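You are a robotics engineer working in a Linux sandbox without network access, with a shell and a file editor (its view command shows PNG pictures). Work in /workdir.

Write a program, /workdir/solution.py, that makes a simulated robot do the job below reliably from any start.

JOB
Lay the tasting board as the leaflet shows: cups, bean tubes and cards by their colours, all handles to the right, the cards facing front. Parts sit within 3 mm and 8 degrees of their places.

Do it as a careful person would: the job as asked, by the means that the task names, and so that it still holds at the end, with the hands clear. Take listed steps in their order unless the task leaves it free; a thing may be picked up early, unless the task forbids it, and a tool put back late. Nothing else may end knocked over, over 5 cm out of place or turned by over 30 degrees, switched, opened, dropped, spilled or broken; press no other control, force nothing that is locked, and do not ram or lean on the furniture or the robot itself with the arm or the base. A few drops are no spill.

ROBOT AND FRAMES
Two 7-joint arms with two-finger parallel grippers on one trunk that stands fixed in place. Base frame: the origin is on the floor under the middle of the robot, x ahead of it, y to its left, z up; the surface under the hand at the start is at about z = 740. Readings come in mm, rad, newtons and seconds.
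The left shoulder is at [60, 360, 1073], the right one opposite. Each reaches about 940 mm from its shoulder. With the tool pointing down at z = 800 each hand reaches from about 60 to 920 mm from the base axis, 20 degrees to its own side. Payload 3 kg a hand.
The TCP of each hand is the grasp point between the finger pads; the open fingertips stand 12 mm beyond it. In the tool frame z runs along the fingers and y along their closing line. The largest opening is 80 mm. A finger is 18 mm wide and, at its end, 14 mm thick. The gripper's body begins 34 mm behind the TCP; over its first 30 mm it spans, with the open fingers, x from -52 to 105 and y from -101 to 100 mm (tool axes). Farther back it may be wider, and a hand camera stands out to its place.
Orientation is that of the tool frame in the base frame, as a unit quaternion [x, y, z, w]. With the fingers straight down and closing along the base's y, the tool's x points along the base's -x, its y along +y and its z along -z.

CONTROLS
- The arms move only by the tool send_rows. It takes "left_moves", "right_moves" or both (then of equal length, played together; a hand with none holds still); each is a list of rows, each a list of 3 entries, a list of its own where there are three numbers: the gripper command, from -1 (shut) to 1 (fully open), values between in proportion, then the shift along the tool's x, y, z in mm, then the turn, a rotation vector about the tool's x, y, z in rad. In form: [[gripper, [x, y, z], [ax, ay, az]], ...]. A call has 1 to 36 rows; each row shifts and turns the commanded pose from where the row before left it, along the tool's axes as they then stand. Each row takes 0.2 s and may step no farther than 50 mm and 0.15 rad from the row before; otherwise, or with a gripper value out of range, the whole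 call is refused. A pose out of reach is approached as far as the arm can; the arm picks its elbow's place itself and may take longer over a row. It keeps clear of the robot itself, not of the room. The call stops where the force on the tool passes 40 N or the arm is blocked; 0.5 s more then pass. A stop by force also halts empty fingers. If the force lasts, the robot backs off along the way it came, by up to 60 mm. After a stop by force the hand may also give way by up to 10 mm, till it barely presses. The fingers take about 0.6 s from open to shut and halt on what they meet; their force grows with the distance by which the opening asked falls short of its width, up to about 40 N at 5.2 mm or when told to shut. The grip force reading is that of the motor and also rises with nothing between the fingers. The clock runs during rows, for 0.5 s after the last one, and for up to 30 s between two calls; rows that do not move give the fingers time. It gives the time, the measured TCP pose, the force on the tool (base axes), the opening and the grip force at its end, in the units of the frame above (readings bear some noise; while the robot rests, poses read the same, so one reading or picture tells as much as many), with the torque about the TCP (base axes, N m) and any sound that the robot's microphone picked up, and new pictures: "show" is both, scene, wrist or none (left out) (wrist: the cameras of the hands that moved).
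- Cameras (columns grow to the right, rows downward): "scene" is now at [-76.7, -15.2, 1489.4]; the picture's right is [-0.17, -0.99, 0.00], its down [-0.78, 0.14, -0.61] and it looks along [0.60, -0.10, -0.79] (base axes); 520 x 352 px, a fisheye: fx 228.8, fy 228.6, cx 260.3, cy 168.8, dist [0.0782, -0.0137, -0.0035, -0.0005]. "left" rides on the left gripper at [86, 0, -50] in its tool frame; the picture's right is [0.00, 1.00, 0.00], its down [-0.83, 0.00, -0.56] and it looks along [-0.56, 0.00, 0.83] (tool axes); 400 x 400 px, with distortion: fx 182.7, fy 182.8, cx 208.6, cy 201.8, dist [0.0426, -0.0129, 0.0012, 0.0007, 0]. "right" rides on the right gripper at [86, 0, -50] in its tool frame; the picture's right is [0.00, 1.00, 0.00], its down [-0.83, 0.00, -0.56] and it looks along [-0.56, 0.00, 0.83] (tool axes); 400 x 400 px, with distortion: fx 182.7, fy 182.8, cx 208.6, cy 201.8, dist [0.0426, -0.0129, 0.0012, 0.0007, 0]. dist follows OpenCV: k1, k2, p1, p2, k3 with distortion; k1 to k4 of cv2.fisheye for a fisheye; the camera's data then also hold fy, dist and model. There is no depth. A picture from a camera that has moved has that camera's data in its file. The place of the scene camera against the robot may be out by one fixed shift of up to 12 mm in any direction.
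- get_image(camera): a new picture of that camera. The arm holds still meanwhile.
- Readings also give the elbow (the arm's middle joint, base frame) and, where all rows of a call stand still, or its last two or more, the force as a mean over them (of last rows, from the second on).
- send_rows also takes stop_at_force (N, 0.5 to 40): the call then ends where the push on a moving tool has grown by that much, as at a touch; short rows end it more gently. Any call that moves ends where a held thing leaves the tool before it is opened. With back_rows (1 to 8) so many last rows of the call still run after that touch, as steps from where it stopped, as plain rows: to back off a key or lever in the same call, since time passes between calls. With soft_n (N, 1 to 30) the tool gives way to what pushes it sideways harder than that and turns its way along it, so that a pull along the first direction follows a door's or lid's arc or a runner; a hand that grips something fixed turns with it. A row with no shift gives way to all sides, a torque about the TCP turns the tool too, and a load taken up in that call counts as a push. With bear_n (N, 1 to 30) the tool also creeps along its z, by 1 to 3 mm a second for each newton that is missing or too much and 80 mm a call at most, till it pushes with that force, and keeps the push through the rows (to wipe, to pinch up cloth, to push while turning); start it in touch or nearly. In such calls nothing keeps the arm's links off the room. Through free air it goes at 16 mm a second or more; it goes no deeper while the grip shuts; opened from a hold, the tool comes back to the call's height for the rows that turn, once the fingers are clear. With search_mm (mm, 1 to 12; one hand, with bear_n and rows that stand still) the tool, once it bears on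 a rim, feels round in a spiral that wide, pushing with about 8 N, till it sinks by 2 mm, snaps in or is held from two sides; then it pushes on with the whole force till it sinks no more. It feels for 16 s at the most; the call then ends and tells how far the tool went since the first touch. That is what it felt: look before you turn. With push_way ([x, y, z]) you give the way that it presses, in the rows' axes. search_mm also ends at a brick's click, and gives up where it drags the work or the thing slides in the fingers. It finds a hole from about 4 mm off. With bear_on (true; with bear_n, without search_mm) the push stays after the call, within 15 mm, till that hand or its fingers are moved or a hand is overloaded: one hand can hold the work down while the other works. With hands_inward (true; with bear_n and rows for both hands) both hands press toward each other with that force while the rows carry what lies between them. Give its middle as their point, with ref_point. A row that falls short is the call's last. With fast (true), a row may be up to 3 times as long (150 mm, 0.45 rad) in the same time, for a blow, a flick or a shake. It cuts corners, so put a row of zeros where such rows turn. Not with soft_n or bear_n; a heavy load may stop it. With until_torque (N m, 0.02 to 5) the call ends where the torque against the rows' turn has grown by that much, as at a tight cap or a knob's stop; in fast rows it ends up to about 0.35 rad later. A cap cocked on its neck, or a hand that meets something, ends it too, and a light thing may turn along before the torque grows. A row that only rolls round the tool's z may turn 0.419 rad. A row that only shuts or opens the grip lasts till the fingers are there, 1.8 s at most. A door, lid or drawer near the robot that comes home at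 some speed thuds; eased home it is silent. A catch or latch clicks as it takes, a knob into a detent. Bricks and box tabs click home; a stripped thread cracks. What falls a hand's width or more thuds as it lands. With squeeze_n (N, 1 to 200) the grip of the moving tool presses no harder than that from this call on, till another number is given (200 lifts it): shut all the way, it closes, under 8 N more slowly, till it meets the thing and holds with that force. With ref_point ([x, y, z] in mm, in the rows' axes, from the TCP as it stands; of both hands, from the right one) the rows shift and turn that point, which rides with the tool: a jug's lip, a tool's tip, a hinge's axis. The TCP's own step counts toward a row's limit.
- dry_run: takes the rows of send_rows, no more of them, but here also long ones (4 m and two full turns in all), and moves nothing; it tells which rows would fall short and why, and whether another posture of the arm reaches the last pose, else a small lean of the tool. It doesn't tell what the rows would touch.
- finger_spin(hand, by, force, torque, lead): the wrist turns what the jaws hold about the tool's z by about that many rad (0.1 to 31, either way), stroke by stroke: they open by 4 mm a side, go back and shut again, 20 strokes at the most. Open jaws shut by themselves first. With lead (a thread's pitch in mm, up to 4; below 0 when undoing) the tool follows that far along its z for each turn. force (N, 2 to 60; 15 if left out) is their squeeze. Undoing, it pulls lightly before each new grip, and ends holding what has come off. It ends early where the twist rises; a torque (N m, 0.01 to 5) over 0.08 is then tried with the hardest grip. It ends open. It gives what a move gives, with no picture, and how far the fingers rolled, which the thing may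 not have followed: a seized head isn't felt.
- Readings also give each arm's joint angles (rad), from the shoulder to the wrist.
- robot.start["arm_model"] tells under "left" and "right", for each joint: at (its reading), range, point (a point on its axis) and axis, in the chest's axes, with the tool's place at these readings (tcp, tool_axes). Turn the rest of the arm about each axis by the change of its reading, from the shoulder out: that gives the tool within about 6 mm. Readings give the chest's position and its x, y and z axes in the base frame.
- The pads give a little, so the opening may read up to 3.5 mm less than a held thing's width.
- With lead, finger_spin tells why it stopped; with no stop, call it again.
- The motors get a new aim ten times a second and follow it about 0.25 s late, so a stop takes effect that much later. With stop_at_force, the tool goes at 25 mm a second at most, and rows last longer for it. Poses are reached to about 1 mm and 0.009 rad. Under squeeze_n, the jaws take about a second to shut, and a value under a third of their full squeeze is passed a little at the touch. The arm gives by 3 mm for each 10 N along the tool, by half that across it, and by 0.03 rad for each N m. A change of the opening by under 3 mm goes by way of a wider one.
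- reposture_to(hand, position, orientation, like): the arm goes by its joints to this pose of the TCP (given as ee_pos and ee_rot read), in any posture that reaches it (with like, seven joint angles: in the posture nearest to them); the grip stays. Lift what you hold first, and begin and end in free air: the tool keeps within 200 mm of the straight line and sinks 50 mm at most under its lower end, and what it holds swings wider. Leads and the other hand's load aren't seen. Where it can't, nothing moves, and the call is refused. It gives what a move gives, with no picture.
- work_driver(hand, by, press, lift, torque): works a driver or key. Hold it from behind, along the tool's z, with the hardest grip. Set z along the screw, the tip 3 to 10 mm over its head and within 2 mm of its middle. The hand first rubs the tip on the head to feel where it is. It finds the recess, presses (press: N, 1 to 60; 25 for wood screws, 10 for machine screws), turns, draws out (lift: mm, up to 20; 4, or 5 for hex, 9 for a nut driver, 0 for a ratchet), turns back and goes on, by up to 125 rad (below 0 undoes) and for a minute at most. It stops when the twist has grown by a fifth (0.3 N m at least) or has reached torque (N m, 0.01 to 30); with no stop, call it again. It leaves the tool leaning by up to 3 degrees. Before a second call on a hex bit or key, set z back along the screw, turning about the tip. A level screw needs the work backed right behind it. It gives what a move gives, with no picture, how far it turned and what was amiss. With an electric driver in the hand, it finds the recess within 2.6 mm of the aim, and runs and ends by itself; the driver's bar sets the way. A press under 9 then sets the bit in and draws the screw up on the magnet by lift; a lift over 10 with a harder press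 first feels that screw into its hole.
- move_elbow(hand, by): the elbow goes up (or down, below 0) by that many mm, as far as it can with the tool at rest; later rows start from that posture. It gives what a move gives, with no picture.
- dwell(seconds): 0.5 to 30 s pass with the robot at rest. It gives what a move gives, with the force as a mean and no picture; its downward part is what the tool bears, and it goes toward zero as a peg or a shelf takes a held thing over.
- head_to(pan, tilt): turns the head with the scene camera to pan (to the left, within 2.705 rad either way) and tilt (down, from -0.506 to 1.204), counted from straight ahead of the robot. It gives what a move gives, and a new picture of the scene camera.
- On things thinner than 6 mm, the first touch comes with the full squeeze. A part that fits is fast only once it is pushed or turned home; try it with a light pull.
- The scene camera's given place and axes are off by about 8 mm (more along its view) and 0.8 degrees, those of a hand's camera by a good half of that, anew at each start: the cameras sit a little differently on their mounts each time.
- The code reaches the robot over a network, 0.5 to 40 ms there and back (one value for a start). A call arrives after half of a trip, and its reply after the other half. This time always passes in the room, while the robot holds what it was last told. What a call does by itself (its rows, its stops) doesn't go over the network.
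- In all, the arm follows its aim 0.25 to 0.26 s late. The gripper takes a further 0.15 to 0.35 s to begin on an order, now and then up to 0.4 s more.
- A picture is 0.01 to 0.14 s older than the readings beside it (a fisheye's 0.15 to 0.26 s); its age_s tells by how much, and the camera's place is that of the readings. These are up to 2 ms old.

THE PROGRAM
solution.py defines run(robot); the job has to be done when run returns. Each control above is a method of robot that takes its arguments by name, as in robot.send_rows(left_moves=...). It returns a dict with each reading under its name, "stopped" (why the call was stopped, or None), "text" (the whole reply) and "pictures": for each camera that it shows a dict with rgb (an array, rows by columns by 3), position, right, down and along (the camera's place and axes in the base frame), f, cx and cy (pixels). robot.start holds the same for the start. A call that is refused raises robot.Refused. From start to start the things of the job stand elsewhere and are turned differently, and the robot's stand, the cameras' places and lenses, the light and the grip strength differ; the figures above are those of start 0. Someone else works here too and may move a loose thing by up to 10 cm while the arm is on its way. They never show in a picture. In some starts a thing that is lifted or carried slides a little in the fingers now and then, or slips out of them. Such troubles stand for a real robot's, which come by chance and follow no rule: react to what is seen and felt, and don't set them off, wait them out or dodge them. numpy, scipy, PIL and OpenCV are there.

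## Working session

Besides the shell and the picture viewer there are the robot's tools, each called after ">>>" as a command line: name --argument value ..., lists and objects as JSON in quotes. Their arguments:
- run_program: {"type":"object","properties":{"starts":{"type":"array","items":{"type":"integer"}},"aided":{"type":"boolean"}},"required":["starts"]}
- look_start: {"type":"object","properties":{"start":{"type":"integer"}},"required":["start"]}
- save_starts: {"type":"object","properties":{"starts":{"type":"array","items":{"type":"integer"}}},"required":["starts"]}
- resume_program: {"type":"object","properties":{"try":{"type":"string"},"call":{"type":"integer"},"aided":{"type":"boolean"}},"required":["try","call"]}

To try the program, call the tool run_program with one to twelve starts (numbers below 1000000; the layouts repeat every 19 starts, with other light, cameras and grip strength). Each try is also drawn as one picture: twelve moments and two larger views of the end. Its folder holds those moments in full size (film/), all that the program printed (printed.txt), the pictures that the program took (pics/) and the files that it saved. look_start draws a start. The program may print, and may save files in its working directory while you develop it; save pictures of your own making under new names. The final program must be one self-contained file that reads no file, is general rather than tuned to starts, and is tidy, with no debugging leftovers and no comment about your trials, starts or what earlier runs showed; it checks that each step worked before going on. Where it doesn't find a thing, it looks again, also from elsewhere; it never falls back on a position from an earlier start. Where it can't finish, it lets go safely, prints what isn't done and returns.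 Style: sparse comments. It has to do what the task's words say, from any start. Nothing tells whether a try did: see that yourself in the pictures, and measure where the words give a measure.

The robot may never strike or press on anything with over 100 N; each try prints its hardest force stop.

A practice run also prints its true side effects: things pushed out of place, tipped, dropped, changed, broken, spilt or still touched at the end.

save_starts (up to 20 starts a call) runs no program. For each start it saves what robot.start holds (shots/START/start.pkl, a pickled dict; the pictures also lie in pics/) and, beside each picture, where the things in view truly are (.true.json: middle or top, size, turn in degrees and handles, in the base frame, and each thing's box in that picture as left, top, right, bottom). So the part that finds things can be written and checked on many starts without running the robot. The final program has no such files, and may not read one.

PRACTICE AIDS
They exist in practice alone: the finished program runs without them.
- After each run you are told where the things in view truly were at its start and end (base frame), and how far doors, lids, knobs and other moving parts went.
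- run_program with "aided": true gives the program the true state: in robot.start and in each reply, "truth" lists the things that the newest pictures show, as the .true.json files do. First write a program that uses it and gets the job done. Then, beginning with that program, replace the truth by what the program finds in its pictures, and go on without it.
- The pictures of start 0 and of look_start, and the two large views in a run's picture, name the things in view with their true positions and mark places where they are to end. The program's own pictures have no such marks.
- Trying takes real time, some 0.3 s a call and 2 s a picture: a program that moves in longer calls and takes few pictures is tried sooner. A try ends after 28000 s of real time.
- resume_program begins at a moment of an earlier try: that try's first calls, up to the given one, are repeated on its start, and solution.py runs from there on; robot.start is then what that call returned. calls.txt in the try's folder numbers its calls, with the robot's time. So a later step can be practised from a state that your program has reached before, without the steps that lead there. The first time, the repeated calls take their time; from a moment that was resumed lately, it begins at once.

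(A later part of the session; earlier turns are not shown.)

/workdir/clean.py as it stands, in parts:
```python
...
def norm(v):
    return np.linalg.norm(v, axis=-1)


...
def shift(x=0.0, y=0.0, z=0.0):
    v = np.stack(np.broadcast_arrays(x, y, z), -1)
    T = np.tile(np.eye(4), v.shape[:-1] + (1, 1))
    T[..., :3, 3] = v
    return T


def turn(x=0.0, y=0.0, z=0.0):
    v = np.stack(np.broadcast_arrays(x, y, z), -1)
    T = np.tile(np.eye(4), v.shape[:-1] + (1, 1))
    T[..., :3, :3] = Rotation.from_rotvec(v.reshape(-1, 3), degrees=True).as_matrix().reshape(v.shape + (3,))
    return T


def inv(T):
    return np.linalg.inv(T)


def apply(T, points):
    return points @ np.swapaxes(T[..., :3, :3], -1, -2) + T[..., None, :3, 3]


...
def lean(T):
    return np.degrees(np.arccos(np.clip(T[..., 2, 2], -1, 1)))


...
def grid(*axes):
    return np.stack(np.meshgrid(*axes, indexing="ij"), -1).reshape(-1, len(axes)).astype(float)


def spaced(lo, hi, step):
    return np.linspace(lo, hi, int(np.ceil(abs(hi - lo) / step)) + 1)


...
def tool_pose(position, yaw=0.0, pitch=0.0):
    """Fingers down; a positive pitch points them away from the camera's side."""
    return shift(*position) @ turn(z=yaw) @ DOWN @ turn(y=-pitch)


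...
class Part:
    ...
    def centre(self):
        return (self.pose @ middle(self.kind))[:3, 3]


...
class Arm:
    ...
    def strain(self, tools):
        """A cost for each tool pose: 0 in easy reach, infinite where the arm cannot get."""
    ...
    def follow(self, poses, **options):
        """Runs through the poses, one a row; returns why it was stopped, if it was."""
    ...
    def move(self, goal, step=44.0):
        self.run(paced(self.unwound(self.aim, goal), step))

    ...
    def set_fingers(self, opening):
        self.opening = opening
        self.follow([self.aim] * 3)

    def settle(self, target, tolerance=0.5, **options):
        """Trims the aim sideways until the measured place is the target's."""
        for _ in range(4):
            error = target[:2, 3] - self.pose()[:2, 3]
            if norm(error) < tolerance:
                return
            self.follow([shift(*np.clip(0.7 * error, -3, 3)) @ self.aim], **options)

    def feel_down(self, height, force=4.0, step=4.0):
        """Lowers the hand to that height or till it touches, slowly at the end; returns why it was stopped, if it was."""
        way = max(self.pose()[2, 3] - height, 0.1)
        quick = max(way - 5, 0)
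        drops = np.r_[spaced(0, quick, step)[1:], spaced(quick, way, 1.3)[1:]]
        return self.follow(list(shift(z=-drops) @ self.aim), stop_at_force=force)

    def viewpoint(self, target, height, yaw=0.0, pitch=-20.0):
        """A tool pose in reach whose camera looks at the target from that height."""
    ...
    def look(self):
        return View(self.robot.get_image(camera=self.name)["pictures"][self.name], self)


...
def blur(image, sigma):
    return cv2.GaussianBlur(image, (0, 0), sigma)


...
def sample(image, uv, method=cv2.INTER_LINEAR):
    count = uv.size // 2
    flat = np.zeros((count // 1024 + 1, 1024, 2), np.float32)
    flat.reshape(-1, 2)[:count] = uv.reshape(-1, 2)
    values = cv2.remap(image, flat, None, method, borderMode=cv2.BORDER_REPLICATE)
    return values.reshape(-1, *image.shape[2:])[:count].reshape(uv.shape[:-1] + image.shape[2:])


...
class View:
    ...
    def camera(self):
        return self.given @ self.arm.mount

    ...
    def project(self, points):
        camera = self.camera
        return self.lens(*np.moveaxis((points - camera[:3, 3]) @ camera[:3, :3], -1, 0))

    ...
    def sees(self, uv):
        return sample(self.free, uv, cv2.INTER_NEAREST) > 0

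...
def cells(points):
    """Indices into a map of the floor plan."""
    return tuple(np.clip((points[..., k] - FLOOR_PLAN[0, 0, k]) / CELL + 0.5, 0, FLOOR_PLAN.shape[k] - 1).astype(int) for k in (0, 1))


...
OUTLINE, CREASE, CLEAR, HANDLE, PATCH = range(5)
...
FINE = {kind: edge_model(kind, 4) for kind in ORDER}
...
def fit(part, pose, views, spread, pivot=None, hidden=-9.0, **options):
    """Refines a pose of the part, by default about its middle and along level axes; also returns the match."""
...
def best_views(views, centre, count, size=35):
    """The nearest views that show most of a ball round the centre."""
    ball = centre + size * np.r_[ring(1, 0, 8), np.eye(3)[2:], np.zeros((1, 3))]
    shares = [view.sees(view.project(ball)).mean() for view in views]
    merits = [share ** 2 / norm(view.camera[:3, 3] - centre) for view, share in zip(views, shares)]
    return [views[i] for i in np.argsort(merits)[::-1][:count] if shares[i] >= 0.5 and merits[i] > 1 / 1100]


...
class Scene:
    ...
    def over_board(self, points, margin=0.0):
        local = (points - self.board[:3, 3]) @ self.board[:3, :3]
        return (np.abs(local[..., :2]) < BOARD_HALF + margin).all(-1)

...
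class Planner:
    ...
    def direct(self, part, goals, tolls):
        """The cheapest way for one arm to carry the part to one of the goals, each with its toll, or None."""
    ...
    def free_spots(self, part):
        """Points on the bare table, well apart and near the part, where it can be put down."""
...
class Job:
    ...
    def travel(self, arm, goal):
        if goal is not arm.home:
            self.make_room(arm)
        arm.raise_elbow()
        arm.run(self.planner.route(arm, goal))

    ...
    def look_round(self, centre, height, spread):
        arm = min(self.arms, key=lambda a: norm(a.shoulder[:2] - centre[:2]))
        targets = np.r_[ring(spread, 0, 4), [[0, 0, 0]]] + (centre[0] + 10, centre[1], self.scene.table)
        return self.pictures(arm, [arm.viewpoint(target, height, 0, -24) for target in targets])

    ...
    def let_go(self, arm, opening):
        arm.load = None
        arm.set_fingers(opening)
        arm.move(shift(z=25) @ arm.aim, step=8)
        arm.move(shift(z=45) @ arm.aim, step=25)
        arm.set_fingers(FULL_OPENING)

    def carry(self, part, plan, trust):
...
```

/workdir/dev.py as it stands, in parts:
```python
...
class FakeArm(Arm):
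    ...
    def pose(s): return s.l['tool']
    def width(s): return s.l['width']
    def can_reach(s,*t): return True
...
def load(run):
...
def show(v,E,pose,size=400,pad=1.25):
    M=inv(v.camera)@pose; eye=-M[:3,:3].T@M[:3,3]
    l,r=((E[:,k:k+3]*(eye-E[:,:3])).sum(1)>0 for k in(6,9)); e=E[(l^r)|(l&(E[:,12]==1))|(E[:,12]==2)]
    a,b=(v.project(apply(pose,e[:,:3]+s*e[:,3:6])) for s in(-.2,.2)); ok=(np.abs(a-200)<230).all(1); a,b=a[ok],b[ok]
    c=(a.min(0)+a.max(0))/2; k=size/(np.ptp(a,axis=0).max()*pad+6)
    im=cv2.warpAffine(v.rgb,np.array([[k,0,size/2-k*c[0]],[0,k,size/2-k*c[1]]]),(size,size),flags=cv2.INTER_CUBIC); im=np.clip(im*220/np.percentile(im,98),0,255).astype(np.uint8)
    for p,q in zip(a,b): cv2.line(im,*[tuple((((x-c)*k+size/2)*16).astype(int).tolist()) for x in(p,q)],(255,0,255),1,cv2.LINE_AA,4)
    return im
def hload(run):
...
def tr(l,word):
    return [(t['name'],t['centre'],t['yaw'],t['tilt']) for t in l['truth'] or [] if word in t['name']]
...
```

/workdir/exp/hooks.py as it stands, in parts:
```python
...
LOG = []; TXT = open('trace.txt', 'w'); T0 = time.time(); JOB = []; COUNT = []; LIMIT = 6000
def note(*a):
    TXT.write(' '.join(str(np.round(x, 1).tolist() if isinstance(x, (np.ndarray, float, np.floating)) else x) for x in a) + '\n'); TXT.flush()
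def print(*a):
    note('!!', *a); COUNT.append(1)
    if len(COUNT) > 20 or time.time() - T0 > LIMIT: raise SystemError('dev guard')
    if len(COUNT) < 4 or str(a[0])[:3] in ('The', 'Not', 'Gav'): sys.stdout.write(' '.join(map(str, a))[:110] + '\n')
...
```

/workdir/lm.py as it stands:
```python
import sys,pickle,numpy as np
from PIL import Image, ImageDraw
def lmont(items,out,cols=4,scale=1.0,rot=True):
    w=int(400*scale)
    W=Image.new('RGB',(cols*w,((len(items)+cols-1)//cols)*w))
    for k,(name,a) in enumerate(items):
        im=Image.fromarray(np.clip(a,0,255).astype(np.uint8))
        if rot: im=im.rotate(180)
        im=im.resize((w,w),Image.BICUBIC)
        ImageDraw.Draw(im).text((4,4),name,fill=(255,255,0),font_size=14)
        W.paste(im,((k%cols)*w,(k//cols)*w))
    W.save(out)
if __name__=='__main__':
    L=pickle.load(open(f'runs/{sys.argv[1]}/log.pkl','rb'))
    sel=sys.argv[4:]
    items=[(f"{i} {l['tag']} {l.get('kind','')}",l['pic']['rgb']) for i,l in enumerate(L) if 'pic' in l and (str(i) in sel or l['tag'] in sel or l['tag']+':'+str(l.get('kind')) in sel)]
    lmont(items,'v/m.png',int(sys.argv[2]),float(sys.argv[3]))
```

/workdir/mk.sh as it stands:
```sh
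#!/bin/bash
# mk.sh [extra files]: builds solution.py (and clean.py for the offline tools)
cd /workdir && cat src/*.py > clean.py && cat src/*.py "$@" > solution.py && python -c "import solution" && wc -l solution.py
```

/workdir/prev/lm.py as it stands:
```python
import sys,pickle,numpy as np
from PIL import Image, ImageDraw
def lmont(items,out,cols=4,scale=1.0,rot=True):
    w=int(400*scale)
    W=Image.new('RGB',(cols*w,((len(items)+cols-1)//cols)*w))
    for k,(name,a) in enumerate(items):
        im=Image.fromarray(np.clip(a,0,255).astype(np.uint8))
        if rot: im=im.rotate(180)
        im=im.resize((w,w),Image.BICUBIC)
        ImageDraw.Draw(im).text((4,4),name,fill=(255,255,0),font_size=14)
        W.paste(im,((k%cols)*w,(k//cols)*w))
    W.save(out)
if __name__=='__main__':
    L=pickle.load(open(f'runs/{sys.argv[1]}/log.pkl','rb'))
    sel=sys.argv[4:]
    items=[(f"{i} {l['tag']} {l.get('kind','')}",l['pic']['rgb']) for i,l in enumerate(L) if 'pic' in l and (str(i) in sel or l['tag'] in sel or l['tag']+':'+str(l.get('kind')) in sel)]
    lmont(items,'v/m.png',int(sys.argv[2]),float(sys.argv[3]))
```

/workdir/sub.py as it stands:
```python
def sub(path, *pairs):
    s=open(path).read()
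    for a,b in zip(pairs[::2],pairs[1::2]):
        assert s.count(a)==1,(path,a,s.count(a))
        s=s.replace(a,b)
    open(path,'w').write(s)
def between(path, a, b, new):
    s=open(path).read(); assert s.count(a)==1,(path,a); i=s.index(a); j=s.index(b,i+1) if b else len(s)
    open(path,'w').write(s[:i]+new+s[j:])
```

View /workdir/v/m.png

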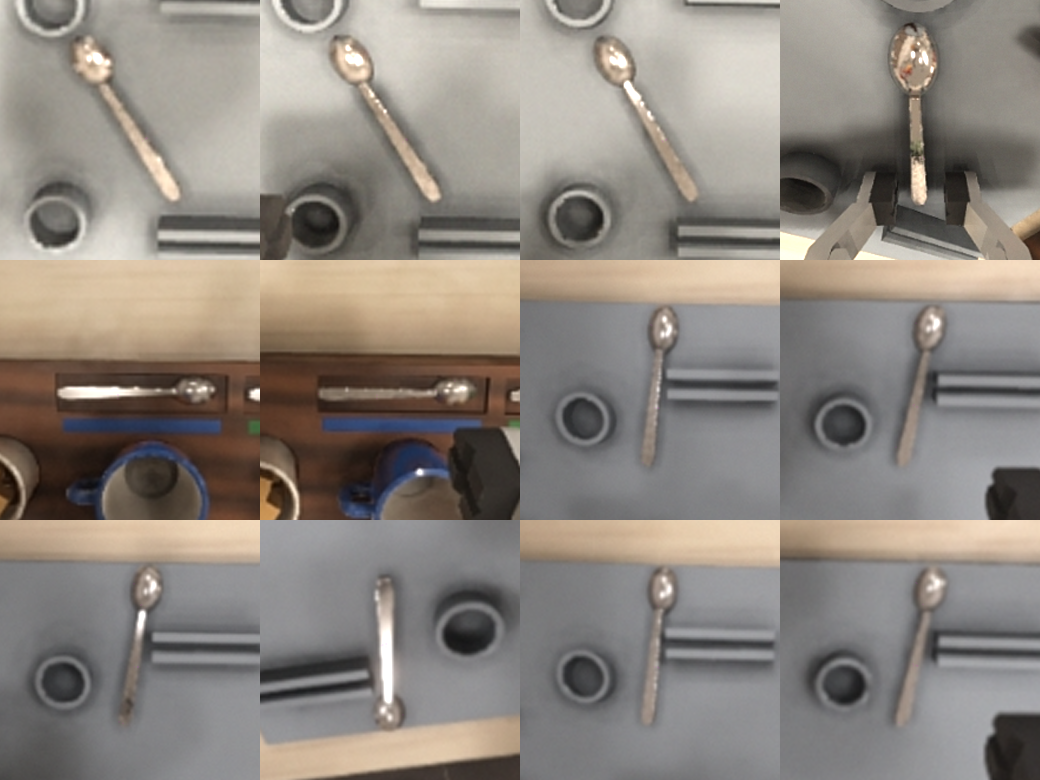

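```bash
cd /workdir && export OMP_NUM_THREADS=1 && cat > t_u.py <<'E'
from dev import *
E0=FINE['spoon']
up=E0[E0[:,12]==PATCH].copy(); up[:,[8,11]]=-1
FINE['spoon']=np.r_[E0,up]
FLIP=shift(z=5.36)@turn(y=-2)@turn(x=180)
print(apply(FLIP,np.array([[-19.4,0,6.05],[47,0,3.7],[-46,0,6.05]])))
def both(sc,t,views):
    out=[]
    views=best_views(views,np.array(t[1]),6)
    if len(views)<3: return
    ground=min((740,748,756,761.5,764),key=lambda g:abs(t[1][2]-2.4-g))+sc.table-740
    for F in (np.eye(4),FLIP):
        T=shift(t[1][0],t[1][1],ground)@turn(z=t[2])@F
        p=Part('spoon'); r=max((fit(p,T@shift(dx),views,(1.5,1.5,0,0,0,2),levels=(2,1,1,0,0,0),count=100) for dx in (0,)),key=lambda r:r[1])
        q=fit(p,r[0],views,(1,1,2,0,2,1),levels=(1,1,0,0,0),count=100)
        out+=[int(r[1]*100),int(q[1]*100),round((q[0]-r[0])[2,3],1),round((r[0]-T)[0,3],1),round((r[0]-T)[1,3],1),'|']
    print('   ','FLIPPED' if t[3]>90 else 'up     ',t[1],len(views),*out)
for run in ('026_start30','026_start25','026_start27','026_start33','026_start32'):
    L,arms,sc=hload(run); groups=[]; 
    for i,l in enumerate(L):
        if l['tag'] in('look_round','<listcomp>','look_over_table','inspect'):
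            if groups and groups[-1][-1]==i-1 and L[i-1]['tag']==l['tag'] and not(l['tag']=='look_round' and len(groups[-1])==5): groups[-1].append(i)
            else: groups.append([i])
    n=0
    for g in groups:
        ts={}
        for i in g:
            for t in tr(L[i],'spoon'): ts[tuple(t[1])]=t
        if not ts: continue
        n+=1
        if n>(9 if run in('026_start30','026_start25') else 4): break
        print(run,L[g[0]]['tag'],g[0],len(g))
        for t in list(ts.values())[:3]: both(sc,t,[L[i]['view'] for i in g])
E
python t_u.py 2>&1 | cut -c1-130 | grep -v '^026' | head -70
```

```text
[[-1.91770401e+01 -7.40911313e-16 -1.36336474e+00]
 [ 4.71004970e+01 -4.53119316e-16  3.30253029e+00]
 [-4.57608361e+01 -7.40911313e-16 -2.29169135e+00]]
    up      [513.0, -496.0, 759.0] 6 101 108 -0.2 -0.4 0.1 | 50 54 -0.8 -1.3 1.7 |
    up      [631.0, -499.0, 759.0] 6 96 100 -0.2 -1.0 0.1 | 41 82 3.5 -0.9 1.0 |
    up      [749.0, -502.0, 759.0] 4 105 106 0.2 -0.2 -0.2 | 40 59 -3.5 0.5 0.7 |
    up      [631.0, -499.0, 759.0] 5 97 99 -0.6 -0.6 0.0 | 78 86 1.9 -2.8 -0.1 |
    up      [749.0, -502.0, 759.0] 5 142 144 0.7 -0.2 -0.1 | 68 118 4.5 1.6 -0.3 |
    FLIPPED [691.0, -409.0, 750.0] 5 59 80 -0.9 -2.4 -1.1 | 97 99 0.3 -2.2 -1.5 |
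    FLIPPED [691.0, -409.0, 750.0] 5 87 110 -2.1 -0.8 0.4 | 104 103 0.1 -2.0 -0.6 |
    FLIPPED [691.0, -409.0, 750.0] 5 69 77 -0.3 -2.0 -0.4 | 87 87 1.0 -2.0 -0.4 |
    FLIPPED [691.0, -408.0, 750.0] 5 72 82 -1.3 -0.6 0.8 | 90 95 1.3 -1.6 0.0 |
    up      [579.0, 43.0, 764.0] 3 154 159 -0.1 -0.9 -0.7 | 51 147 2.6 -1.3 4.8 |
    up      [578.0, -66.0, 764.0] 5 166 169 -0.2 -1.0 0.0 | 66 152 3.0 -1.4 3.6 |
    FLIPPED [575.0, -176.0, 763.0] 5 51 53 -0.2 0.3 1.7 | 66 68 -0.0 -0.0 0.9 |
    up      [579.0, 43.0, 764.0] 3 159 163 -0.3 -0.9 -0.7 | 85 139 1.7 -0.4 5.2 |
    up      [578.0, -66.0, 764.0] 5 164 169 0.0 -0.8 0.1 | 73 157 3.5 -0.2 2.7 |
    FLIPPED [576.0, -176.0, 763.0] 5 57 79 2.7 -1.6 2.2 | 61 64 -0.9 0.4 1.2 |
    up      [520.0, -451.0, 759.0] 6 111 114 0.2 0.6 0.6 | 35 36 0.1 -0.5 1.5 |
    up      [638.0, -453.0, 759.0] 6 109 117 -0.3 0.2 0.0 | 41 49 -1.2 0.4 1.4 |
    up      [756.0, -456.0, 759.0] 6 137 138 0.1 0.8 0.3 | 32 41 -2.8 1.4 1.5 |
    up      [520.0, -451.0, 759.0] 5 120 123 0.7 0.3 0.3 | 29 40 1.2 1.2 -1.6 |
    up      [638.0, -453.0, 759.0] 3 117 122 0.7 0.5 -0.7 | 38 39 -0.1 -1.2 2.3 |
    FLIPPED [517.0, -352.0, 750.0] 5 71 75 1.0 -5.0 0.5 | 81 84 1.0 -2.2 -1.5 |
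    FLIPPED [517.0, -352.0, 750.0] 5 54 68 -0.7 -2.1 -0.0 | 78 83 1.1 -2.2 -0.3 |
    up      [638.0, -453.0, 759.0] 4 154 154 0.4 0.8 -0.3 | 54 67 -0.7 1.7 2.4 |
    up      [763.0, -455.0, 759.0] 5 159 161 0.6 0.8 -0.1 | 66 132 2.3 2.0 -0.5 |
    FLIPPED [517.0, -353.0, 750.0] 5 38 60 1.2 -1.9 1.7 | 52 72 1.2 -1.1 1.2 |
    up      [377.0, -454.0, 759.0] 6 134 138 0.2 1.2 -0.2 | 45 46 -1.0 0.9 1.1 |
    up      [495.0, -454.0, 759.0] 6 129 132 0.2 1.4 -0.4 | 41 53 -1.1 2.5 1.9 |
    up      [613.0, -454.0, 759.0] 4 114 119 0.4 0.8 -0.1 | 35 60 1.7 -0.5 1.2 |
    up      [408.0, 82.0, 764.0] 5 173 175 0.4 0.6 -1.0 | 78 155 3.4 1.4 1.8 |
    up      [408.0, 82.0, 764.0] 5 172 178 -0.2 0.5 -1.2 | 67 166 3.5 1.1 2.0 |
    up      [408.0, -30.0, 764.0] 5 182 186 -0.5 0.3 0.1 | 77 169 2.7 0.0 1.0 |
    up      [408.0, 82.0, 764.0] 5 174 176 -0.2 0.6 -1.2 | 68 157 3.3 1.4 2.8 |
    up      [407.0, -27.0, 764.0] 5 203 203 -0.3 0.6 -1.1 | 81 189 3.1 0.3 -0.5 |
    up      [475.0, -443.0, 759.0] 6 99 107 -0.2 -0.0 -0.4 | 54 56 0.1 -0.4 0.9 |
    up      [593.0, -449.0, 759.0] 6 92 106 -0.3 -0.1 -0.3 | 31 46 -1.4 -0.3 1.5 |
    up      [711.0, -455.0, 759.0] 4 89 92 -0.1 -0.4 -0.3 | 43 56 -1.6 1.1 1.9 |
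    up      [522.0, 93.0, 765.0] 5 147 158 1.6 0.1 0.3 | 49 131 4.2 0.1 0.7 |
    up      [523.0, 94.0, 764.0] 5 153 153 -0.2 -0.4 1.0 | 62 136 3.5 -0.1 2.0 |
    up      [356.0, -297.0, 759.0] 6 108 114 0.0 0.5 0.2 | 33 59 -2.5 1.5 2.0 |
    up      [474.0, -302.0, 759.0] 6 93 101 -0.1 0.7 -0.2 | 53 62 -1.0 0.1 2.0 |
    up      [591.0, -307.0, 759.0] 6 121 121 0.1 0.9 -0.3 | 34 45 -0.9 0.0 1.9 |
    up      [607.0, 208.0, 764.0] 3 130 132 0.4 0.3 -0.4 | 60 116 4.7 0.1 -0.3 |
    up      [620.0, 101.0, 764.0] 4 165 167 0.0 1.1 0.2 | 52 156 3.8 1.8 -3.1 |
    up      [636.0, -5.0, 764.0] 4 165 167 -0.5 0.6 -0.3 | 57 162 2.7 1.2 -1.6 |
```

```bash
cd /workdir && export OMP_NUM_THREADS=1 && sed -i 's/turn(y=-2)@turn(x=180)/turn(y=2)@turn(x=180)/' t_u.py && sed -i 's/for t in list(ts.values())\[:3\]: both/for t in [t for t in list(ts.values())[:3] if t[3]>90 or n==2]: both/' t_u.py && python t_u.py 2>&1 | cut -c1-130 | grep -v '^026' | head -40
```

```text
[[-1.95993240e+01 -7.40911313e-16 -9.26426744e-03]
 [ 4.68422407e+01 -4.53119316e-16  2.19775950e-02]
 [-4.61831200e+01 -7.40911313e-16  9.19062345e-01]]
    FLIPPED [691.0, -409.0, 750.0] 5 59 80 -0.9 -2.4 -1.1 | 75 88 0.7 -1.4 -1.1 |
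    FLIPPED [691.0, -409.0, 750.0] 5 87 110 -2.1 -0.8 0.4 | 109 111 0.6 -1.0 -0.0 |
    FLIPPED [691.0, -409.0, 750.0] 5 69 77 -0.3 -2.0 -0.4 | 84 88 0.6 -1.3 0.1 |
    FLIPPED [691.0, -408.0, 750.0] 5 72 82 -1.3 -0.6 0.8 | 91 95 0.9 -0.9 0.6 |
    FLIPPED [575.0, -176.0, 763.0] 5 51 53 -0.2 0.3 1.7 | 58 65 -0.1 0.0 0.6 |
    FLIPPED [576.0, -176.0, 763.0] 5 57 79 2.7 -1.6 2.2 | 49 58 -0.3 0.1 1.0 |
    up      [520.0, -451.0, 759.0] 5 120 123 0.7 0.3 0.3 | 38 39 0.6 0.8 -1.1 |
    up      [638.0, -453.0, 759.0] 3 117 122 0.7 0.5 -0.7 | 40 56 1.7 2.6 -2.3 |
    FLIPPED [517.0, -352.0, 750.0] 5 71 75 1.0 -5.0 0.5 | 74 81 1.4 -1.1 -1.6 |
    FLIPPED [517.0, -352.0, 750.0] 5 54 68 -0.7 -2.1 -0.0 | 64 77 0.9 -1.7 -0.2 |
    FLIPPED [517.0, -353.0, 750.0] 5 38 60 1.2 -1.9 1.7 | 47 74 2.0 2.0 1.3 |
    up      [408.0, 82.0, 764.0] 5 173 175 0.4 0.6 -1.0 | 96 165 3.4 0.9 -0.0 |
```

```bash
cd /workdir && export OMP_NUM_THREADS=1 && cat > t_u2.py <<'E'
from dev import *
ims=[]
FLIP=shift(z=5.36)@turn(y=2)@turn(x=180)
for run,idx in (('026_start30',(122,128,129,135,138,139,140,142,143)),('026_start25',(171,166,169))):
    L,arms,sc=hload(run)
    for i in idx:
        t=[x for x in tr(L[i],'spoon') if x[3]>90][0]
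        ground=min((740,748,756,761.5,764),key=lambda g:abs(t[1][2]-2.4-g))+sc.table-740
        T=shift(t[1][0],t[1][1],ground)@turn(z=t[2])@FLIP
        T,m=fit(Part('spoon'),T,[L[i]['view']],(1.5,1.5,0,0,0,2),levels=(2,1,1,0,0,0),count=100)
        print(i,t,round(m,2),L[i]['view'].camera[:3,3].round()-t[1])
        E=FINE['spoon'][::2].copy(); E[:,3:6]*=0.1
        ims.append(show(L[i]['view'],E,T,330,1.15))
cv2.imwrite('v/m.png',np.vstack([np.hstack(ims[k:k+4]) for k in range(0,len(ims),4)])[...,::-1])
E
python t_u2.py
```

```text
122 ('tasting spoon', [691.0, -409.0, 750.0], 30.0, 178) 0.54 [-55. -28. 173.]
128 ('tasting spoon', [691.0, -409.0, 750.0], 30.0, 178) 0.8 [-56. -28. 173.]
129 ('tasting spoon', [691.0, -409.0, 750.0], 30.0, 178) 0.8 [-57. -28.  69.]
135 ('tasting spoon', [691.0, -408.0, 750.0], 30.0, 178) 0.32 [105.  59. 173.]
138 ('tasting spoon', [575.0, -176.0, 763.0], -90.0, 178) 0.69 [ -12. -124.  136.]
139 ('tasting spoon', [575.0, -176.0, 763.0], -90.0, 178) 0.3 [ 24.  67. 237.]
140 ('tasting spoon', [575.0, -176.0, 763.0], -90.0, 178) 0.51 [-97.  67. 238.]
142 ('tasting spoon', [575.0, -176.0, 763.0], -90.0, 178) 0.47 [ 23. -52. 238.]
143 ('tasting spoon', [575.0, -176.0, 763.0], -90.0, 178) 0.46 [-36.   7. 238.]
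171 ('tasting spoon', [517.0, -353.0, 750.0], -10.0, 178) 0.72 [110. -26. 159.]
166 ('tasting spoon', [517.0, -353.0, 750.0], -10.0, 178) 0.96 [ 15.  43. 190.]
169 ('tasting spoon', [517.0, -353.0, 750.0], -10.0, 178) 0.75 [ 15. -35. 191.]
```

View /workdir/v/m.png

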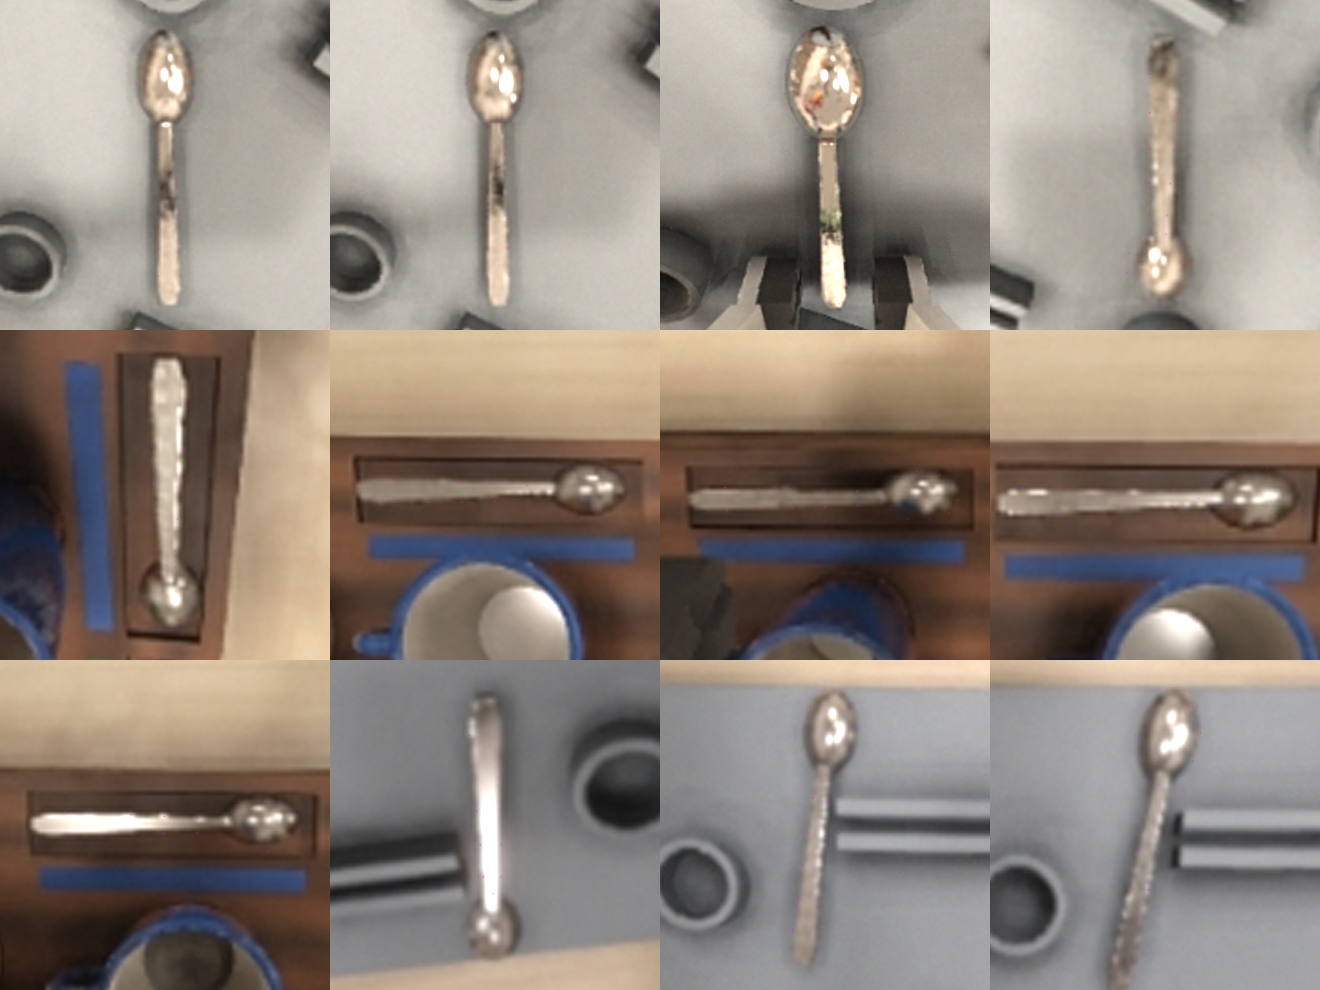

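```bash
cd /workdir && export OMP_NUM_THREADS=1 && cat > t_u3.py <<'E'
from dev import *
H=np.arange(-16,25,4)
def focus(pose,ground,views):
    c=apply(pose,np.array([[-33.,0,3]]))[0]; out=[]
    for h in H:
        g=grid(spaced(-12,12,1),spaced(-8,8,1),[0]); g=g[norm(g/[12.5,8.5,1])<1]
        pts=apply(shift(c[0],c[1],ground+h)@turn(z=np.degrees(np.arctan2(pose[1,0],pose[0,0]))),g)
        A=[]
        for v in views:
            uv=v.project(pts)
            if v.sees(uv).all():
                a=sample(blur(v.rgb.mean(2),0.7),uv); a=a-a.mean(); A.append(a/np.linalg.norm(a))
        A=np.array(A); n=len(A)
        out.append(((A@A.T).sum()-n)/(n*n-n) if n>1 else 0)
    return (np.array(out)*100).astype(int)
for run in ('026_start30','026_start25','026_start27','026_start33','026_start32'):
    L,arms,sc=hload(run); groups=[]; 
    for i,l in enumerate(L):
        if l['tag'] in('look_round','<listcomp>','look_over_table','inspect'):
            if groups and groups[-1][-1]==i-1 and L[i-1]['tag']==l['tag'] and not(l['tag']=='look_round' and len(groups[-1])==5): groups[-1].append(i)
            else: groups.append([i])
    n=0
    for g in groups:
        ts={}
        for i in g:
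            for t in tr(L[i],'spoon'): ts[tuple(t[1])]=t
        if not ts: continue
        n+=1
        if n>(9 if run in('026_start30','026_start25') else 3): break
        for k,t in enumerate(list(ts.values())[:3]):
            if t[3]<90 and k: continue
            views=best_views([L[i]['view'] for i in g],np.array(t[1]),6)
            if len(views)<3: continue
            ground=min((740,748,756,761.5,764),key=lambda g:abs(t[1][2]-2.4-g))+sc.table-740
            print('FLIP' if t[3]>90 else 'up  ',t[1][2],*['%3d'%x for x in focus(shift(*t[1])@turn(z=t[2]),ground,views)])
print('          ',*['%3d'%x for x in H])
E
python t_u3.py
```

```text
up   759.0   8  -3  -5   1  12  39  49  29   4  -3   2
FLIP 750.0   4  18  42  70  85  78  57  39  22   1 -13
FLIP 750.0  10  27  49  71  84  80  64  43  24   8  -4
FLIP 750.0   4  19  41  67  81  76  57  38  20   3  -8
FLIP 750.0   0  17  41  68  84  81  64  43  23   3 -10
up   764.0 -19 -40 -25  -3  30  76  63  25   6  -7 -22
FLIP 763.0  -8   3  29  65  88  82  59  33  11  -3 -16
up   764.0 -17 -42 -24   0  32  78  60  22  12   0 -15
FLIP 763.0  -9   4  31  65  88  81  56  31   9  -7 -20
up   759.0   0  -3 -12 -10   2  28  39  16  -3 -13 -11
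up   759.0  14  11  54  73  73  73  76  66  70  51  15
FLIP 750.0   5  21  43  68  85  78  56  36  12  -5   1
FLIP 750.0  12  26  47  71  85  79  59  34  12  -3 -10
FLIP 750.0 -16  -9  -2  12  68  76  25  -3 -23  -6  27
up   759.0   2  -3 -10  -4   7  32  41  22  -2 -10  -4
up   764.0   3  14  24  31  41  56  55  40  27  13   5
up   764.0  -8   4  16  20  34  57  64  44  29  22  17
up   759.0   6   0  -8  -1  13  39  45  24   2  -5  -2
up   765.0  -7   0   9  20  35  59  65  43  30  19   7
up   759.0   0 -12  -8   0  18  54  57  14  -9 -13 -23
           -16 -12  -8  -4   0   4   8  12  16  20  24
```

```bash
cd /workdir && export OMP_NUM_THREADS=1 && grep FORCE runs/026_start30/trace.txt | cut -c250-400 && cat > exp/flip.py <<'E'

FLIP=shift(z=5.36)@turn(y=2)@turn(x=180)
def spoon_truth(self,arm,near):
    arm.look(); ts=[t for t in LOG[-1]['truth'] if 'spoon' in t['name']]
    t=min(ts,key=lambda t:norm(np.array(t['centre'])-near)); note('TRUTH',t['centre'],t['yaw'],t['tilt'])
    ground=min((740,748,756,761.5,764),key=lambda g:abs(t['centre'][2]-2.4-g))
    return shift(t['centre'][0],t['centre'][1],ground)@turn(z=t['yaw'])@(FLIP if t['tilt']>90 else np.eye(4)),ground
def pick(self,arm,T,ground,x,tilt,camera_at_handle=True):
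    c=apply(T,np.array([[x,0,3.]]))[0]; yaw=np.degrees(np.arctan2(T[1,0],T[0,0]))
    # camera on the side -x of the yaw
    tool=tool_pose((c[0],c[1],ground+1.5),yaw+180*camera_at_handle,tilt if camera_at_handle else -tilt)
    tips=apply(tool,grid([-9,9],[0],[12])); low=tips[tips[:,2].argmin()] if tilt else tips.mean(0)
    tool=shift(*(np.array([c[0],c[1],ground])-low))@tool
    self.travel(arm,shift(z=70)@tool); arm.opening=18; arm.move(shift(z=12)@tool,step=25); arm.settle(tool)
    arm.feel_down(tool[2,3]-3); arm.settle(tool,0.8); arm.set_fingers(0); note('picked',x,tilt,'w',arm.width(),arm.reply['stopped'],np.array(arm.reply[arm.name+'_force']),(arm.pose()-tool)[:3,3])
    held=inv(arm.pose())@T; arm.move(shift(z=22)@arm.aim,step=8); arm.look(); note('lifted w',arm.width(),[(t['centre'],t['yaw'],t['tilt']) for t in LOG[-1]['truth'] if 'spoon' in t['name'] and t['centre'][2]>ground+12 and abs(t['centre'][2]-764)>1])
    return held
def pivot(self,arm,held,spot,yaw,flipped,tilt=62,drag=20):
    # the spoon ends with its handle along yaw
    rest=shift(*spot)@turn(z=yaw)@(np.eye(4) if flipped else turn(x=180))
    poses=[shift(*spot)@turn(z=yaw)@turn(y=-a)@(np.eye(4) if flipped else turn(x=180))@shift(46.4,0,-6) for a in range(60,140)]
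    k=int(np.argmin([abs(180-lean(T@inv(held))-tilt) for T in poses])); tool=poses[k]@inv(held)
    note('stand',60+k,'strain',arm.strain(tool),arm.can_reach(shift(z=20)@tool))
    arm.move(shift(z=100)@arm.aim); arm.move(shift(z=40)@tool,step=20); arm.move(shift(z=10)@tool,step=20); arm.look()
    arm.feel_down(tool[2,3]-8,force=2,step=2)
    pad=(arm.pose()@shift(z=10))[:3,3]; L=norm(pad-spot); a0=np.arctan2(pad[2]-spot[2],(pad-spot)@rest[:3,0]); note('L',L,np.degrees(a0))
    start=arm.aim; a=np.linspace(a0,np.radians(22),17); s=np.linspace(0,1,17)
    along=L*(np.cos(a)-np.cos(a0))+drag*s; up=L*(np.minimum.accumulate(np.sin(a))-np.sin(a0))
    path=[shift(*(rest[:3,0]*p+(0,0,q)))@start for p,q in zip(along,up)]
    for part in (path[1:5],path[5:9],path[9:13],path[13:]):
        why=arm.follow(part); arm.look(); note('  pivot',why,arm.width(),np.array(arm.reply[arm.name+'_force']),[(t['centre'],t['yaw'],t['tilt']) for t in LOG[-1]['truth'] if 'spoon' in t['name'] and norm(np.array(t['centre'])-spot)<110])
    self.let_go(arm,20)
def mischief(self):
    sc=self.scene; arm=self.arms[1]; part=[p for p in sc.parts if p.kind=='spoon' and p.pose is not None and not sc.over_board(p.centre())][0]
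    self.travel(arm,arm.viewpoint(part.centre(),200)); T,g=spoon_truth(self,arm,part.centre()); part.pose=T
    spots=self.planner.free_spots(part)[:,:3,3]; note('spots',spots)
    held=pick(self,arm,T,g,-8,0,True)
    spot=np.array([470.,-150,740]); goal=shift(*spot)@turn(z=90+180)@FLIP; tool=goal@inv(held)
    arm.move(shift(z=40)@arm.aim); arm.move(shift(z=70)@tool,step=20); arm.move(shift(z=6)@tool,step=20); arm.feel_down(tool[2,3]-3); self.let_go(arm,18)
    near=spot
    for tilt,x in ((25,28),(25,28),(0,28),(15,30)):
        self.look_round(near,250,85); self.look_round(near,150,110)
        T,g=spoon_truth(self,arm,near); part.pose=T
        handle=np.degrees(np.arctan2(T[1,0],T[0,0]))
        held=pick(self,arm,T,g,x,tilt,True)
        if arm.width()<4: arm.set_fingers(80); continue
        pivot(self,arm,held,np.array([470.,-100,740]),-90,lean(T)>90)
        near=np.array([470.,-165,740])
    self.look_round(near,250,85); spoon_truth(self,arm,near)
    raise SystemError
E
python pre.py 026_start30 122 exp/flip.py; python - <<'E'
from dev import *
L,arms,sc=hload('026_start30')
print(sc.inside[cells(np.array([[470.,-100,0],[470,-200,0],[470,-280,0]]))], [(k,c,T[:3,3].round()) for k,c,T in L[122]['parts'] if k=='spoon'])
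E
grep -n get_image runs/026_start30/calls.txt | sed -n '119,121p'
```

```text
, 399.6, 1329.6], [0.6, 0.1, 1.2]), ([715.2, -394.1, 760.4], [-0.7, -0.8, 3.4])]
1778 solution.py
485 762.5 s get_image

[44. 44. 44.] [('spoon', None, array([ 690., -409.,  749.])), ('spoon', None, array([577., -66., 762.])), ('spoon', None, array([579.,  43., 762.]))]
482:482 759.1 s get_image
485:485 762.5 s get_image
487:487 765.2 s get_image
```

```bash
cd /workdir && export OMP_NUM_THREADS=1 && python - <<'E'
from sub import *
sub('exp/flip.py',"spot=np.array([470.,-150,740]); goal=shift(*spot)@turn(z=90+180)@FLIP","spot=np.array([495.,-250,740]); goal=shift(*spot)@turn(z=270)@FLIP",
"pivot(self,arm,held,np.array([470.,-100,740]),-90,lean(T)>90)\n        near=np.array([470.,-165,740])",
"pivot(self,arm,held,np.array([495.,-320,740]),90,lean(T)>90)\n        near=np.array([495.,-255,740]); self.look_round(near,250,85); self.look_round(near,150,110)\n        T,g=spoon_truth(self,arm,near); part.pose=T; held=pick(self,arm,T,g,28 if lean(T)>90 else 16,0,False)\n        if arm.width()<4: arm.set_fingers(80); continue\n        goal=shift(495,-250,740)@turn(z=270)@(FLIP if lean(T)>90 else np.eye(4)); tool=goal@inv(held); arm.move(shift(z=30)@tool,step=20); arm.move(shift(z=6)@tool,step=20); arm.feel_down(tool[2,3]-3); self.let_go(arm,18)",
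"        self.look_round(near,250,85); self.look_round(near,150,110)\n        T,g=spoon_truth(self,arm,near); part.pose=T\n","        T,g=spoon_truth(self,arm,near); part.pose=T\n",
"    near=spot\n","    near=spot; self.look_round(near,250,85); self.look_round(near,150,110)\n")
E
python pre.py 026_start30 122 exp/flip.py
```

```text
1780 solution.py
485 762.5 s get_image
```

>>> resume_program --try "026_start30" --call 485 --aided true

```text
start 30: the program ran to its end; ended at 794 s after 15 calls; force stops 0; side effects: none; picture: runs/027_start30/film.png
truly, at the start (base frame, mm): tasting board middle [664.0, -95.0, 752.0], turned -91.0 degrees; red origin card middle [630.0, -361.0, 779.0], turned -92.0 degrees; red bean tube middle [738.0, -443.0, 791.0], turned -92.0 degrees; small water glass middle [534.0, 392.0, 776.0], turned 161.0 degrees; red tasting cup middle [709.0, 282.0, 774.0], turned -69.0 degrees; tasting spoon middle [513.0, -496.0, 759.0], turned -2.0 degrees; green origin card middle [750.0, -364.0, 779.0], turned -92.0 degrees; green bean tube middle [528.0, -437.0, 791.0], turned -92.0 degrees; small water glass middle [812.0, 211.0, 784.0], turned 39.0 degrees; green tasting cup middle [520.0, 277.0, 774.0], turned -104.0 degrees; tasting spoon middle [631.0, -499.0, 759.0], turned -2.0 degrees; blue origin card middle [510.0, -358.0, 779.0], turned -92.0 degrees; blue bean tube middle [633.0, -440.0, 791.0], turned -92.0 degrees; small water glass middle [722.0, 154.0, 784.0], turned -8.0 degrees; blue tasting cup middle [619.0, 281.0, 774.0], turned -54.0 degrees; tasting spoon middle [749.0, -502.0, 759.0], turned -2.0 degrees
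truly, at the end (base frame, mm): tasting board middle [664.0, -95.0, 752.0], turned -91.0 degrees; red origin card middle [748.0, 39.0, 781.0], turned -91.0 degrees; red bean tube middle [696.0, 13.0, 789.0], turned -46.0 degrees; small water glass middle [712.0, -127.0, 785.0], turned 141.0 degrees; red tasting cup middle [709.0, 282.0, 774.0], turned -69.0 degrees; tasting spoon middle [513.0, -496.0, 759.0], turned -1.0 degrees; green origin card middle [747.0, -72.0, 787.0], turned -92.0 degrees; green bean tube middle [694.0, -95.0, 789.0], turned -62.0 degrees; small water glass middle [715.0, -22.0, 785.0], turned -33.0 degrees; green tasting cup middle [520.0, 277.0, 774.0], turned -104.0 degrees; tasting spoon middle [633.0, -503.0, 759.0], turned -5.0 degrees; blue origin card middle [745.0, -175.0, 781.0], turned -92.0 degrees; blue bean tube middle [692.0, -203.0, 789.0], turned -63.0 degrees; small water glass middle [707.0, 78.0, 794.0], turned -27.0 degrees; blue tasting cup middle [619.0, 281.0, 774.0], turned -54.0 degrees; tasting spoon middle [749.0, -502.0, 759.0], turned -1.0 degrees
Gave up: the right arm stopped: stopped in row 1 (right hand): the held thing left the tool; the commanded pos
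Not done: spoon of the blue column
```

```bash
cd /workdir && export OMP_NUM_THREADS=1 && cat > pre.py <<'E'
# pre.py run,run,... [extra.py]: builds a dev solution that skips the survey, using the logged one of the same start
import sys,pickle,zlib,base64,subprocess,numpy as np
K={}
for run in sys.argv[1].split(','):
    L=pickle.load(open(f'runs/{run}/log.pkl','rb'))
    b=[l for l in L if l['tag']=='board'][0]; m=[l for l in L if l['tag']=='map'][0]; l=[l for l in L if l['tag']=='take'][0]
    K[run]=(b,m,l['parts'],l['board'],[t['centre'] for t in L[0]['truth']][:4])
blob=base64.b85encode(zlib.compress(pickle.dumps(K))).decode()
open('exp/_pre.py','w').write(f'''
import zlib,base64
def _survey(self):
    K=pickle.loads(zlib.decompress(base64.b85decode({blob!r})))
    now=np.array([t['centre'] for t in LOG[0]['truth']][:4])
    self.source=min(K,key=lambda k:np.abs(np.array(K[k][4])-now).sum()); b,m,parts,board,_=K[self.source]
    LOG.extend([b,m]); sc=self.scene; sc.board=board; sc.fixtures,sc.inside,sc.bare,sc.open=m['maps']; sc.inside=sc.inside.astype(float); sc.ends=m['ends']
    for a in self.arms: a.mount=b['mounts'][a.name]; a.white=b['white'][a.name]
    for p,(k,c,T) in zip(sc.parts,parts): p.pose=T
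    if hasattr(sc,'note_holders'): sc.note_holders()
    mischief(self)
def mischief(self): pass
Job.survey=_survey
''')
subprocess.run(['./mk.sh','exp/hooks.py','exp/_pre.py']+sys.argv[2:])
E
python - <<'E'
from sub import *
between('exp/flip.py',"    sc=self.scene; arm=self.arms[1]; part=","    arm.move(shift(z=40)@arm.aim)","""    sc=self.scene; arm=self.arms[1]; part=min((p for p in sc.parts if p.kind=='spoon'),key=lambda p:p.centre()[0]); T=part.pose
    held=pick(self,arm,T,756,26,0,False)
    spot=np.array([495.,-200,740]); goal=shift(*spot)@turn(z=270); tool=goal@inv(held); arm.move(shift(z=70)@arm.aim)
""")
s=open('exp/flip.py').read().replace('-320','-270').replace('-255','-205').replace('495,-250','495,-200').replace('((25,28),(25,28),(0,28),(15,30))','((25,28),(25,28),(15,28),(15,28),(0,28))'); open('exp/flip.py','w').write(s)
E
tail -22 exp/flip.py | cut -c1-170; python pre.py 026_start30 exp/flip.py
```

```text
    path=[shift(*(rest[:3,0]*p+(0,0,q)))@start for p,q in zip(along,up)]
    for part in (path[1:5],path[5:9],path[9:13],path[13:]):
        why=arm.follow(part); arm.look(); note('  pivot',why,arm.width(),np.array(arm.reply[arm.name+'_force']),[(t['centre'],t['yaw'],t['tilt']) for t in LOG[-1]['truth'
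    self.let_go(arm,20)
def mischief(self):
    sc=self.scene; arm=self.arms[1]; part=min((p for p in sc.parts if p.kind=='spoon'),key=lambda p:p.centre()[0]); T=part.pose
    held=pick(self,arm,T,756,26,0,False)
    spot=np.array([495.,-200,740]); goal=shift(*spot)@turn(z=270); tool=goal@inv(held); arm.move(shift(z=70)@arm.aim)
    arm.move(shift(z=40)@arm.aim); arm.move(shift(z=70)@tool,step=20); arm.move(shift(z=6)@tool,step=20); arm.feel_down(tool[2,3]-3); self.let_go(arm,18)
    near=spot; self.look_round(near,250,85); self.look_round(near,150,110)
    for tilt,x in ((25,28),(25,28),(15,28),(15,28),(0,28)):
        T,g=spoon_truth(self,arm,near); part.pose=T
        handle=np.degrees(np.arctan2(T[1,0],T[0,0]))
        held=pick(self,arm,T,g,x,tilt,True)
        if arm.width()<4: arm.set_fingers(80); continue
        pivot(self,arm,held,np.array([495.,-270,740]),90,lean(T)>90)
        near=np.array([495.,-205,740]); self.look_round(near,250,85); self.look_round(near,150,110)
        T,g=spoon_truth(self,arm,near); part.pose=T; held=pick(self,arm,T,g,28 if lean(T)>90 else 16,0,False)
        if arm.width()<4: arm.set_fingers(80); continue
        goal=shift(495,-200,740)@turn(z=270)@(FLIP if lean(T)>90 else np.eye(4)); tool=goal@inv(held); arm.move(shift(z=30)@tool,step=20); arm.move(shift(z=6)@tool,step=2
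    self.look_round(near,250,85); spoon_truth(self,arm,near)
    raise SystemError
1777 solution.py
```

>>> run_program --starts '[30]' --aided true

```text
start 30: the program crashed; ended at 63 s after 44 calls; force stops 1, the hardest at 42 N; side effects: none; picture: runs/028_start30/film.png
truly, at the start (base frame, mm): tasting board middle [664.0, -95.0, 752.0], turned -91.0 degrees; red origin card middle [630.0, -361.0, 779.0], turned -92.0 degrees; red bean tube middle [738.0, -443.0, 791.0], turned -92.0 degrees; small water glass middle [534.0, 392.0, 776.0], turned 161.0 degrees; red tasting cup middle [709.0, 282.0, 774.0], turned -69.0 degrees; tasting spoon middle [513.0, -496.0, 759.0], turned -2.0 degrees; green origin card middle [750.0, -364.0, 779.0], turned -92.0 degrees; green bean tube middle [528.0, -437.0, 791.0], turned -92.0 degrees; small water glass middle [812.0, 211.0, 784.0], turned 39.0 degrees; green tasting cup middle [520.0, 277.0, 774.0], turned -104.0 degrees; tasting spoon middle [631.0, -499.0, 759.0], turned -2.0 degrees; blue origin card middle [510.0, -358.0, 779.0], turned -92.0 degrees; blue bean tube middle [633.0, -440.0, 791.0], turned -92.0 degrees; small water glass middle [722.0, 154.0, 784.0], turned -8.0 degrees; blue tasting cup middle [619.0, 281.0, 774.0], turned -54.0 degrees; tasting spoon middle [749.0, -502.0, 759.0], turned -2.0 degrees
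truly, at the end (base frame, mm): tasting board middle [664.0, -95.0, 752.0], turned -91.0 degrees; red origin card middle [630.0, -361.0, 779.0], turned -92.0 degrees; red bean tube middle [738.0, -443.0, 791.0], turned -92.0 degrees; small water glass middle [534.0, 392.0, 776.0], turned 161.0 degrees; red tasting cup middle [709.0, 282.0, 774.0], turned -69.0 degrees; green bean tube middle [527.0, -437.0, 791.0], turned -92.0 degrees; small water glass middle [812.0, 211.0, 784.0], turned 39.0 degrees; green tasting cup middle [520.0, 277.0, 774.0], turned -104.0 degrees; blue origin card middle [510.0, -358.0, 779.0], turned -92.0 degrees; blue bean tube middle [633.0, -440.0, 791.0], turned -92.0 degrees; small water glass middle [722.0, 154.0, 784.0], turned -8.0 degrees; blue tasting cup middle [619.0, 281.0, 774.0], turned -54.0 degrees; sugar cube pot middle [501.0, -56.0, 761.0], turned -159.0 degrees; tasting fittings board middle [633.0, -425.0, 750.0], turned -92.0 degrees; tasting leaflet middle [944.0, -75.0, 873.0], turned -91.0 degrees
Traceback (most recent call last):
  File "solution.py", line 1710, in run
    try: _run(Spy(robot))
         ~~~~^^^^^^^^^^^^
  File "solution.py", line 1641, in run
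    job.work()
    ~~~~~~~~^^
  File "solution.py", line 1620, in work
    self.survey()
    ~~~~~~~~~~~^^
  File "solution.py", line 1725, in _survey
    mischief(self)
    ~~~~~~~~^^^^^^
  File "solution.py", line 1767, in mischief
    T,g=spoon_truth(self,arm,near); part.pose=T
        ~~~~~~~~~~~^^^^^^^^^^^^^^^
  File "solution.py", line 1732, in spoon_truth
    t=min(ts,key=lambda t:norm(np.array(t['centre'])-near)); note('TRUTH',t['centre'],t['yaw'],t['tilt'])
ValueError: min() iterable argument is empty
```

```bash
cd /workdir && grep -v "   off" runs/028_start30/trace.txt | cut -c1-170
```

```text
!!FORCE 9 send_rows feel_down new ['stops so far: 1, the hardest at 42 N'] stopped in row 2 (right hand): the force on the tool passed its limit at 42 N (the readings are
   down 31.3 [1.5, -0.8] stop
picked 26 0 w 0.1 None [-0.2, 0.1, 3.9] [-0.1, 0.3, 28.6]
lifted w 0.1 []
   down 0.3 [-0.2, -0.1] 
Traceback (most recent call last):
  File "solution.py", line 1710, in run
    try: _run(Spy(robot))
         ~~~~^^^^^^^^^^^^
  File "solution.py", line 1641, in run
    job.work()
    ~~~~~~~~^^
  File "solution.py", line 1620, in work
    self.survey()
    ~~~~~~~~~~~^^
  File "solution.py", line 1725, in _survey
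    mischief(self)
    ~~~~~~~~^^^^^^
  File "solution.py", line 1767, in mischief
    T,g=spoon_truth(self,arm,near); part.pose=T
        ~~~~~~~~~~~^^^^^^^^^^^^^^^
  File "solution.py", line 1732, in spoon_truth
    t=min(ts,key=lambda t:norm(np.array(t['centre'])-near)); note('TRUTH',t['centre'],t['yaw'],t['tilt'])
ValueError: min() iterable argument is empty

real 51
```

```bash
cd /workdir && export OMP_NUM_THREADS=1 && python - <<'E'
from sub import *
between('exp/flip.py',"    held=pick(self,arm,T,756,26,0,False)","    near=spot; self.look_round","""    spot=np.array([495.,-200,740]); goal=shift(*spot)@turn(z=270)
    plan=self.planner.direct(part,goal[None],0.0); self.carry(part,plan,1.0)
""")
E
python pre.py 026_start30 exp/flip.py
```

```text
1776 solution.py
```

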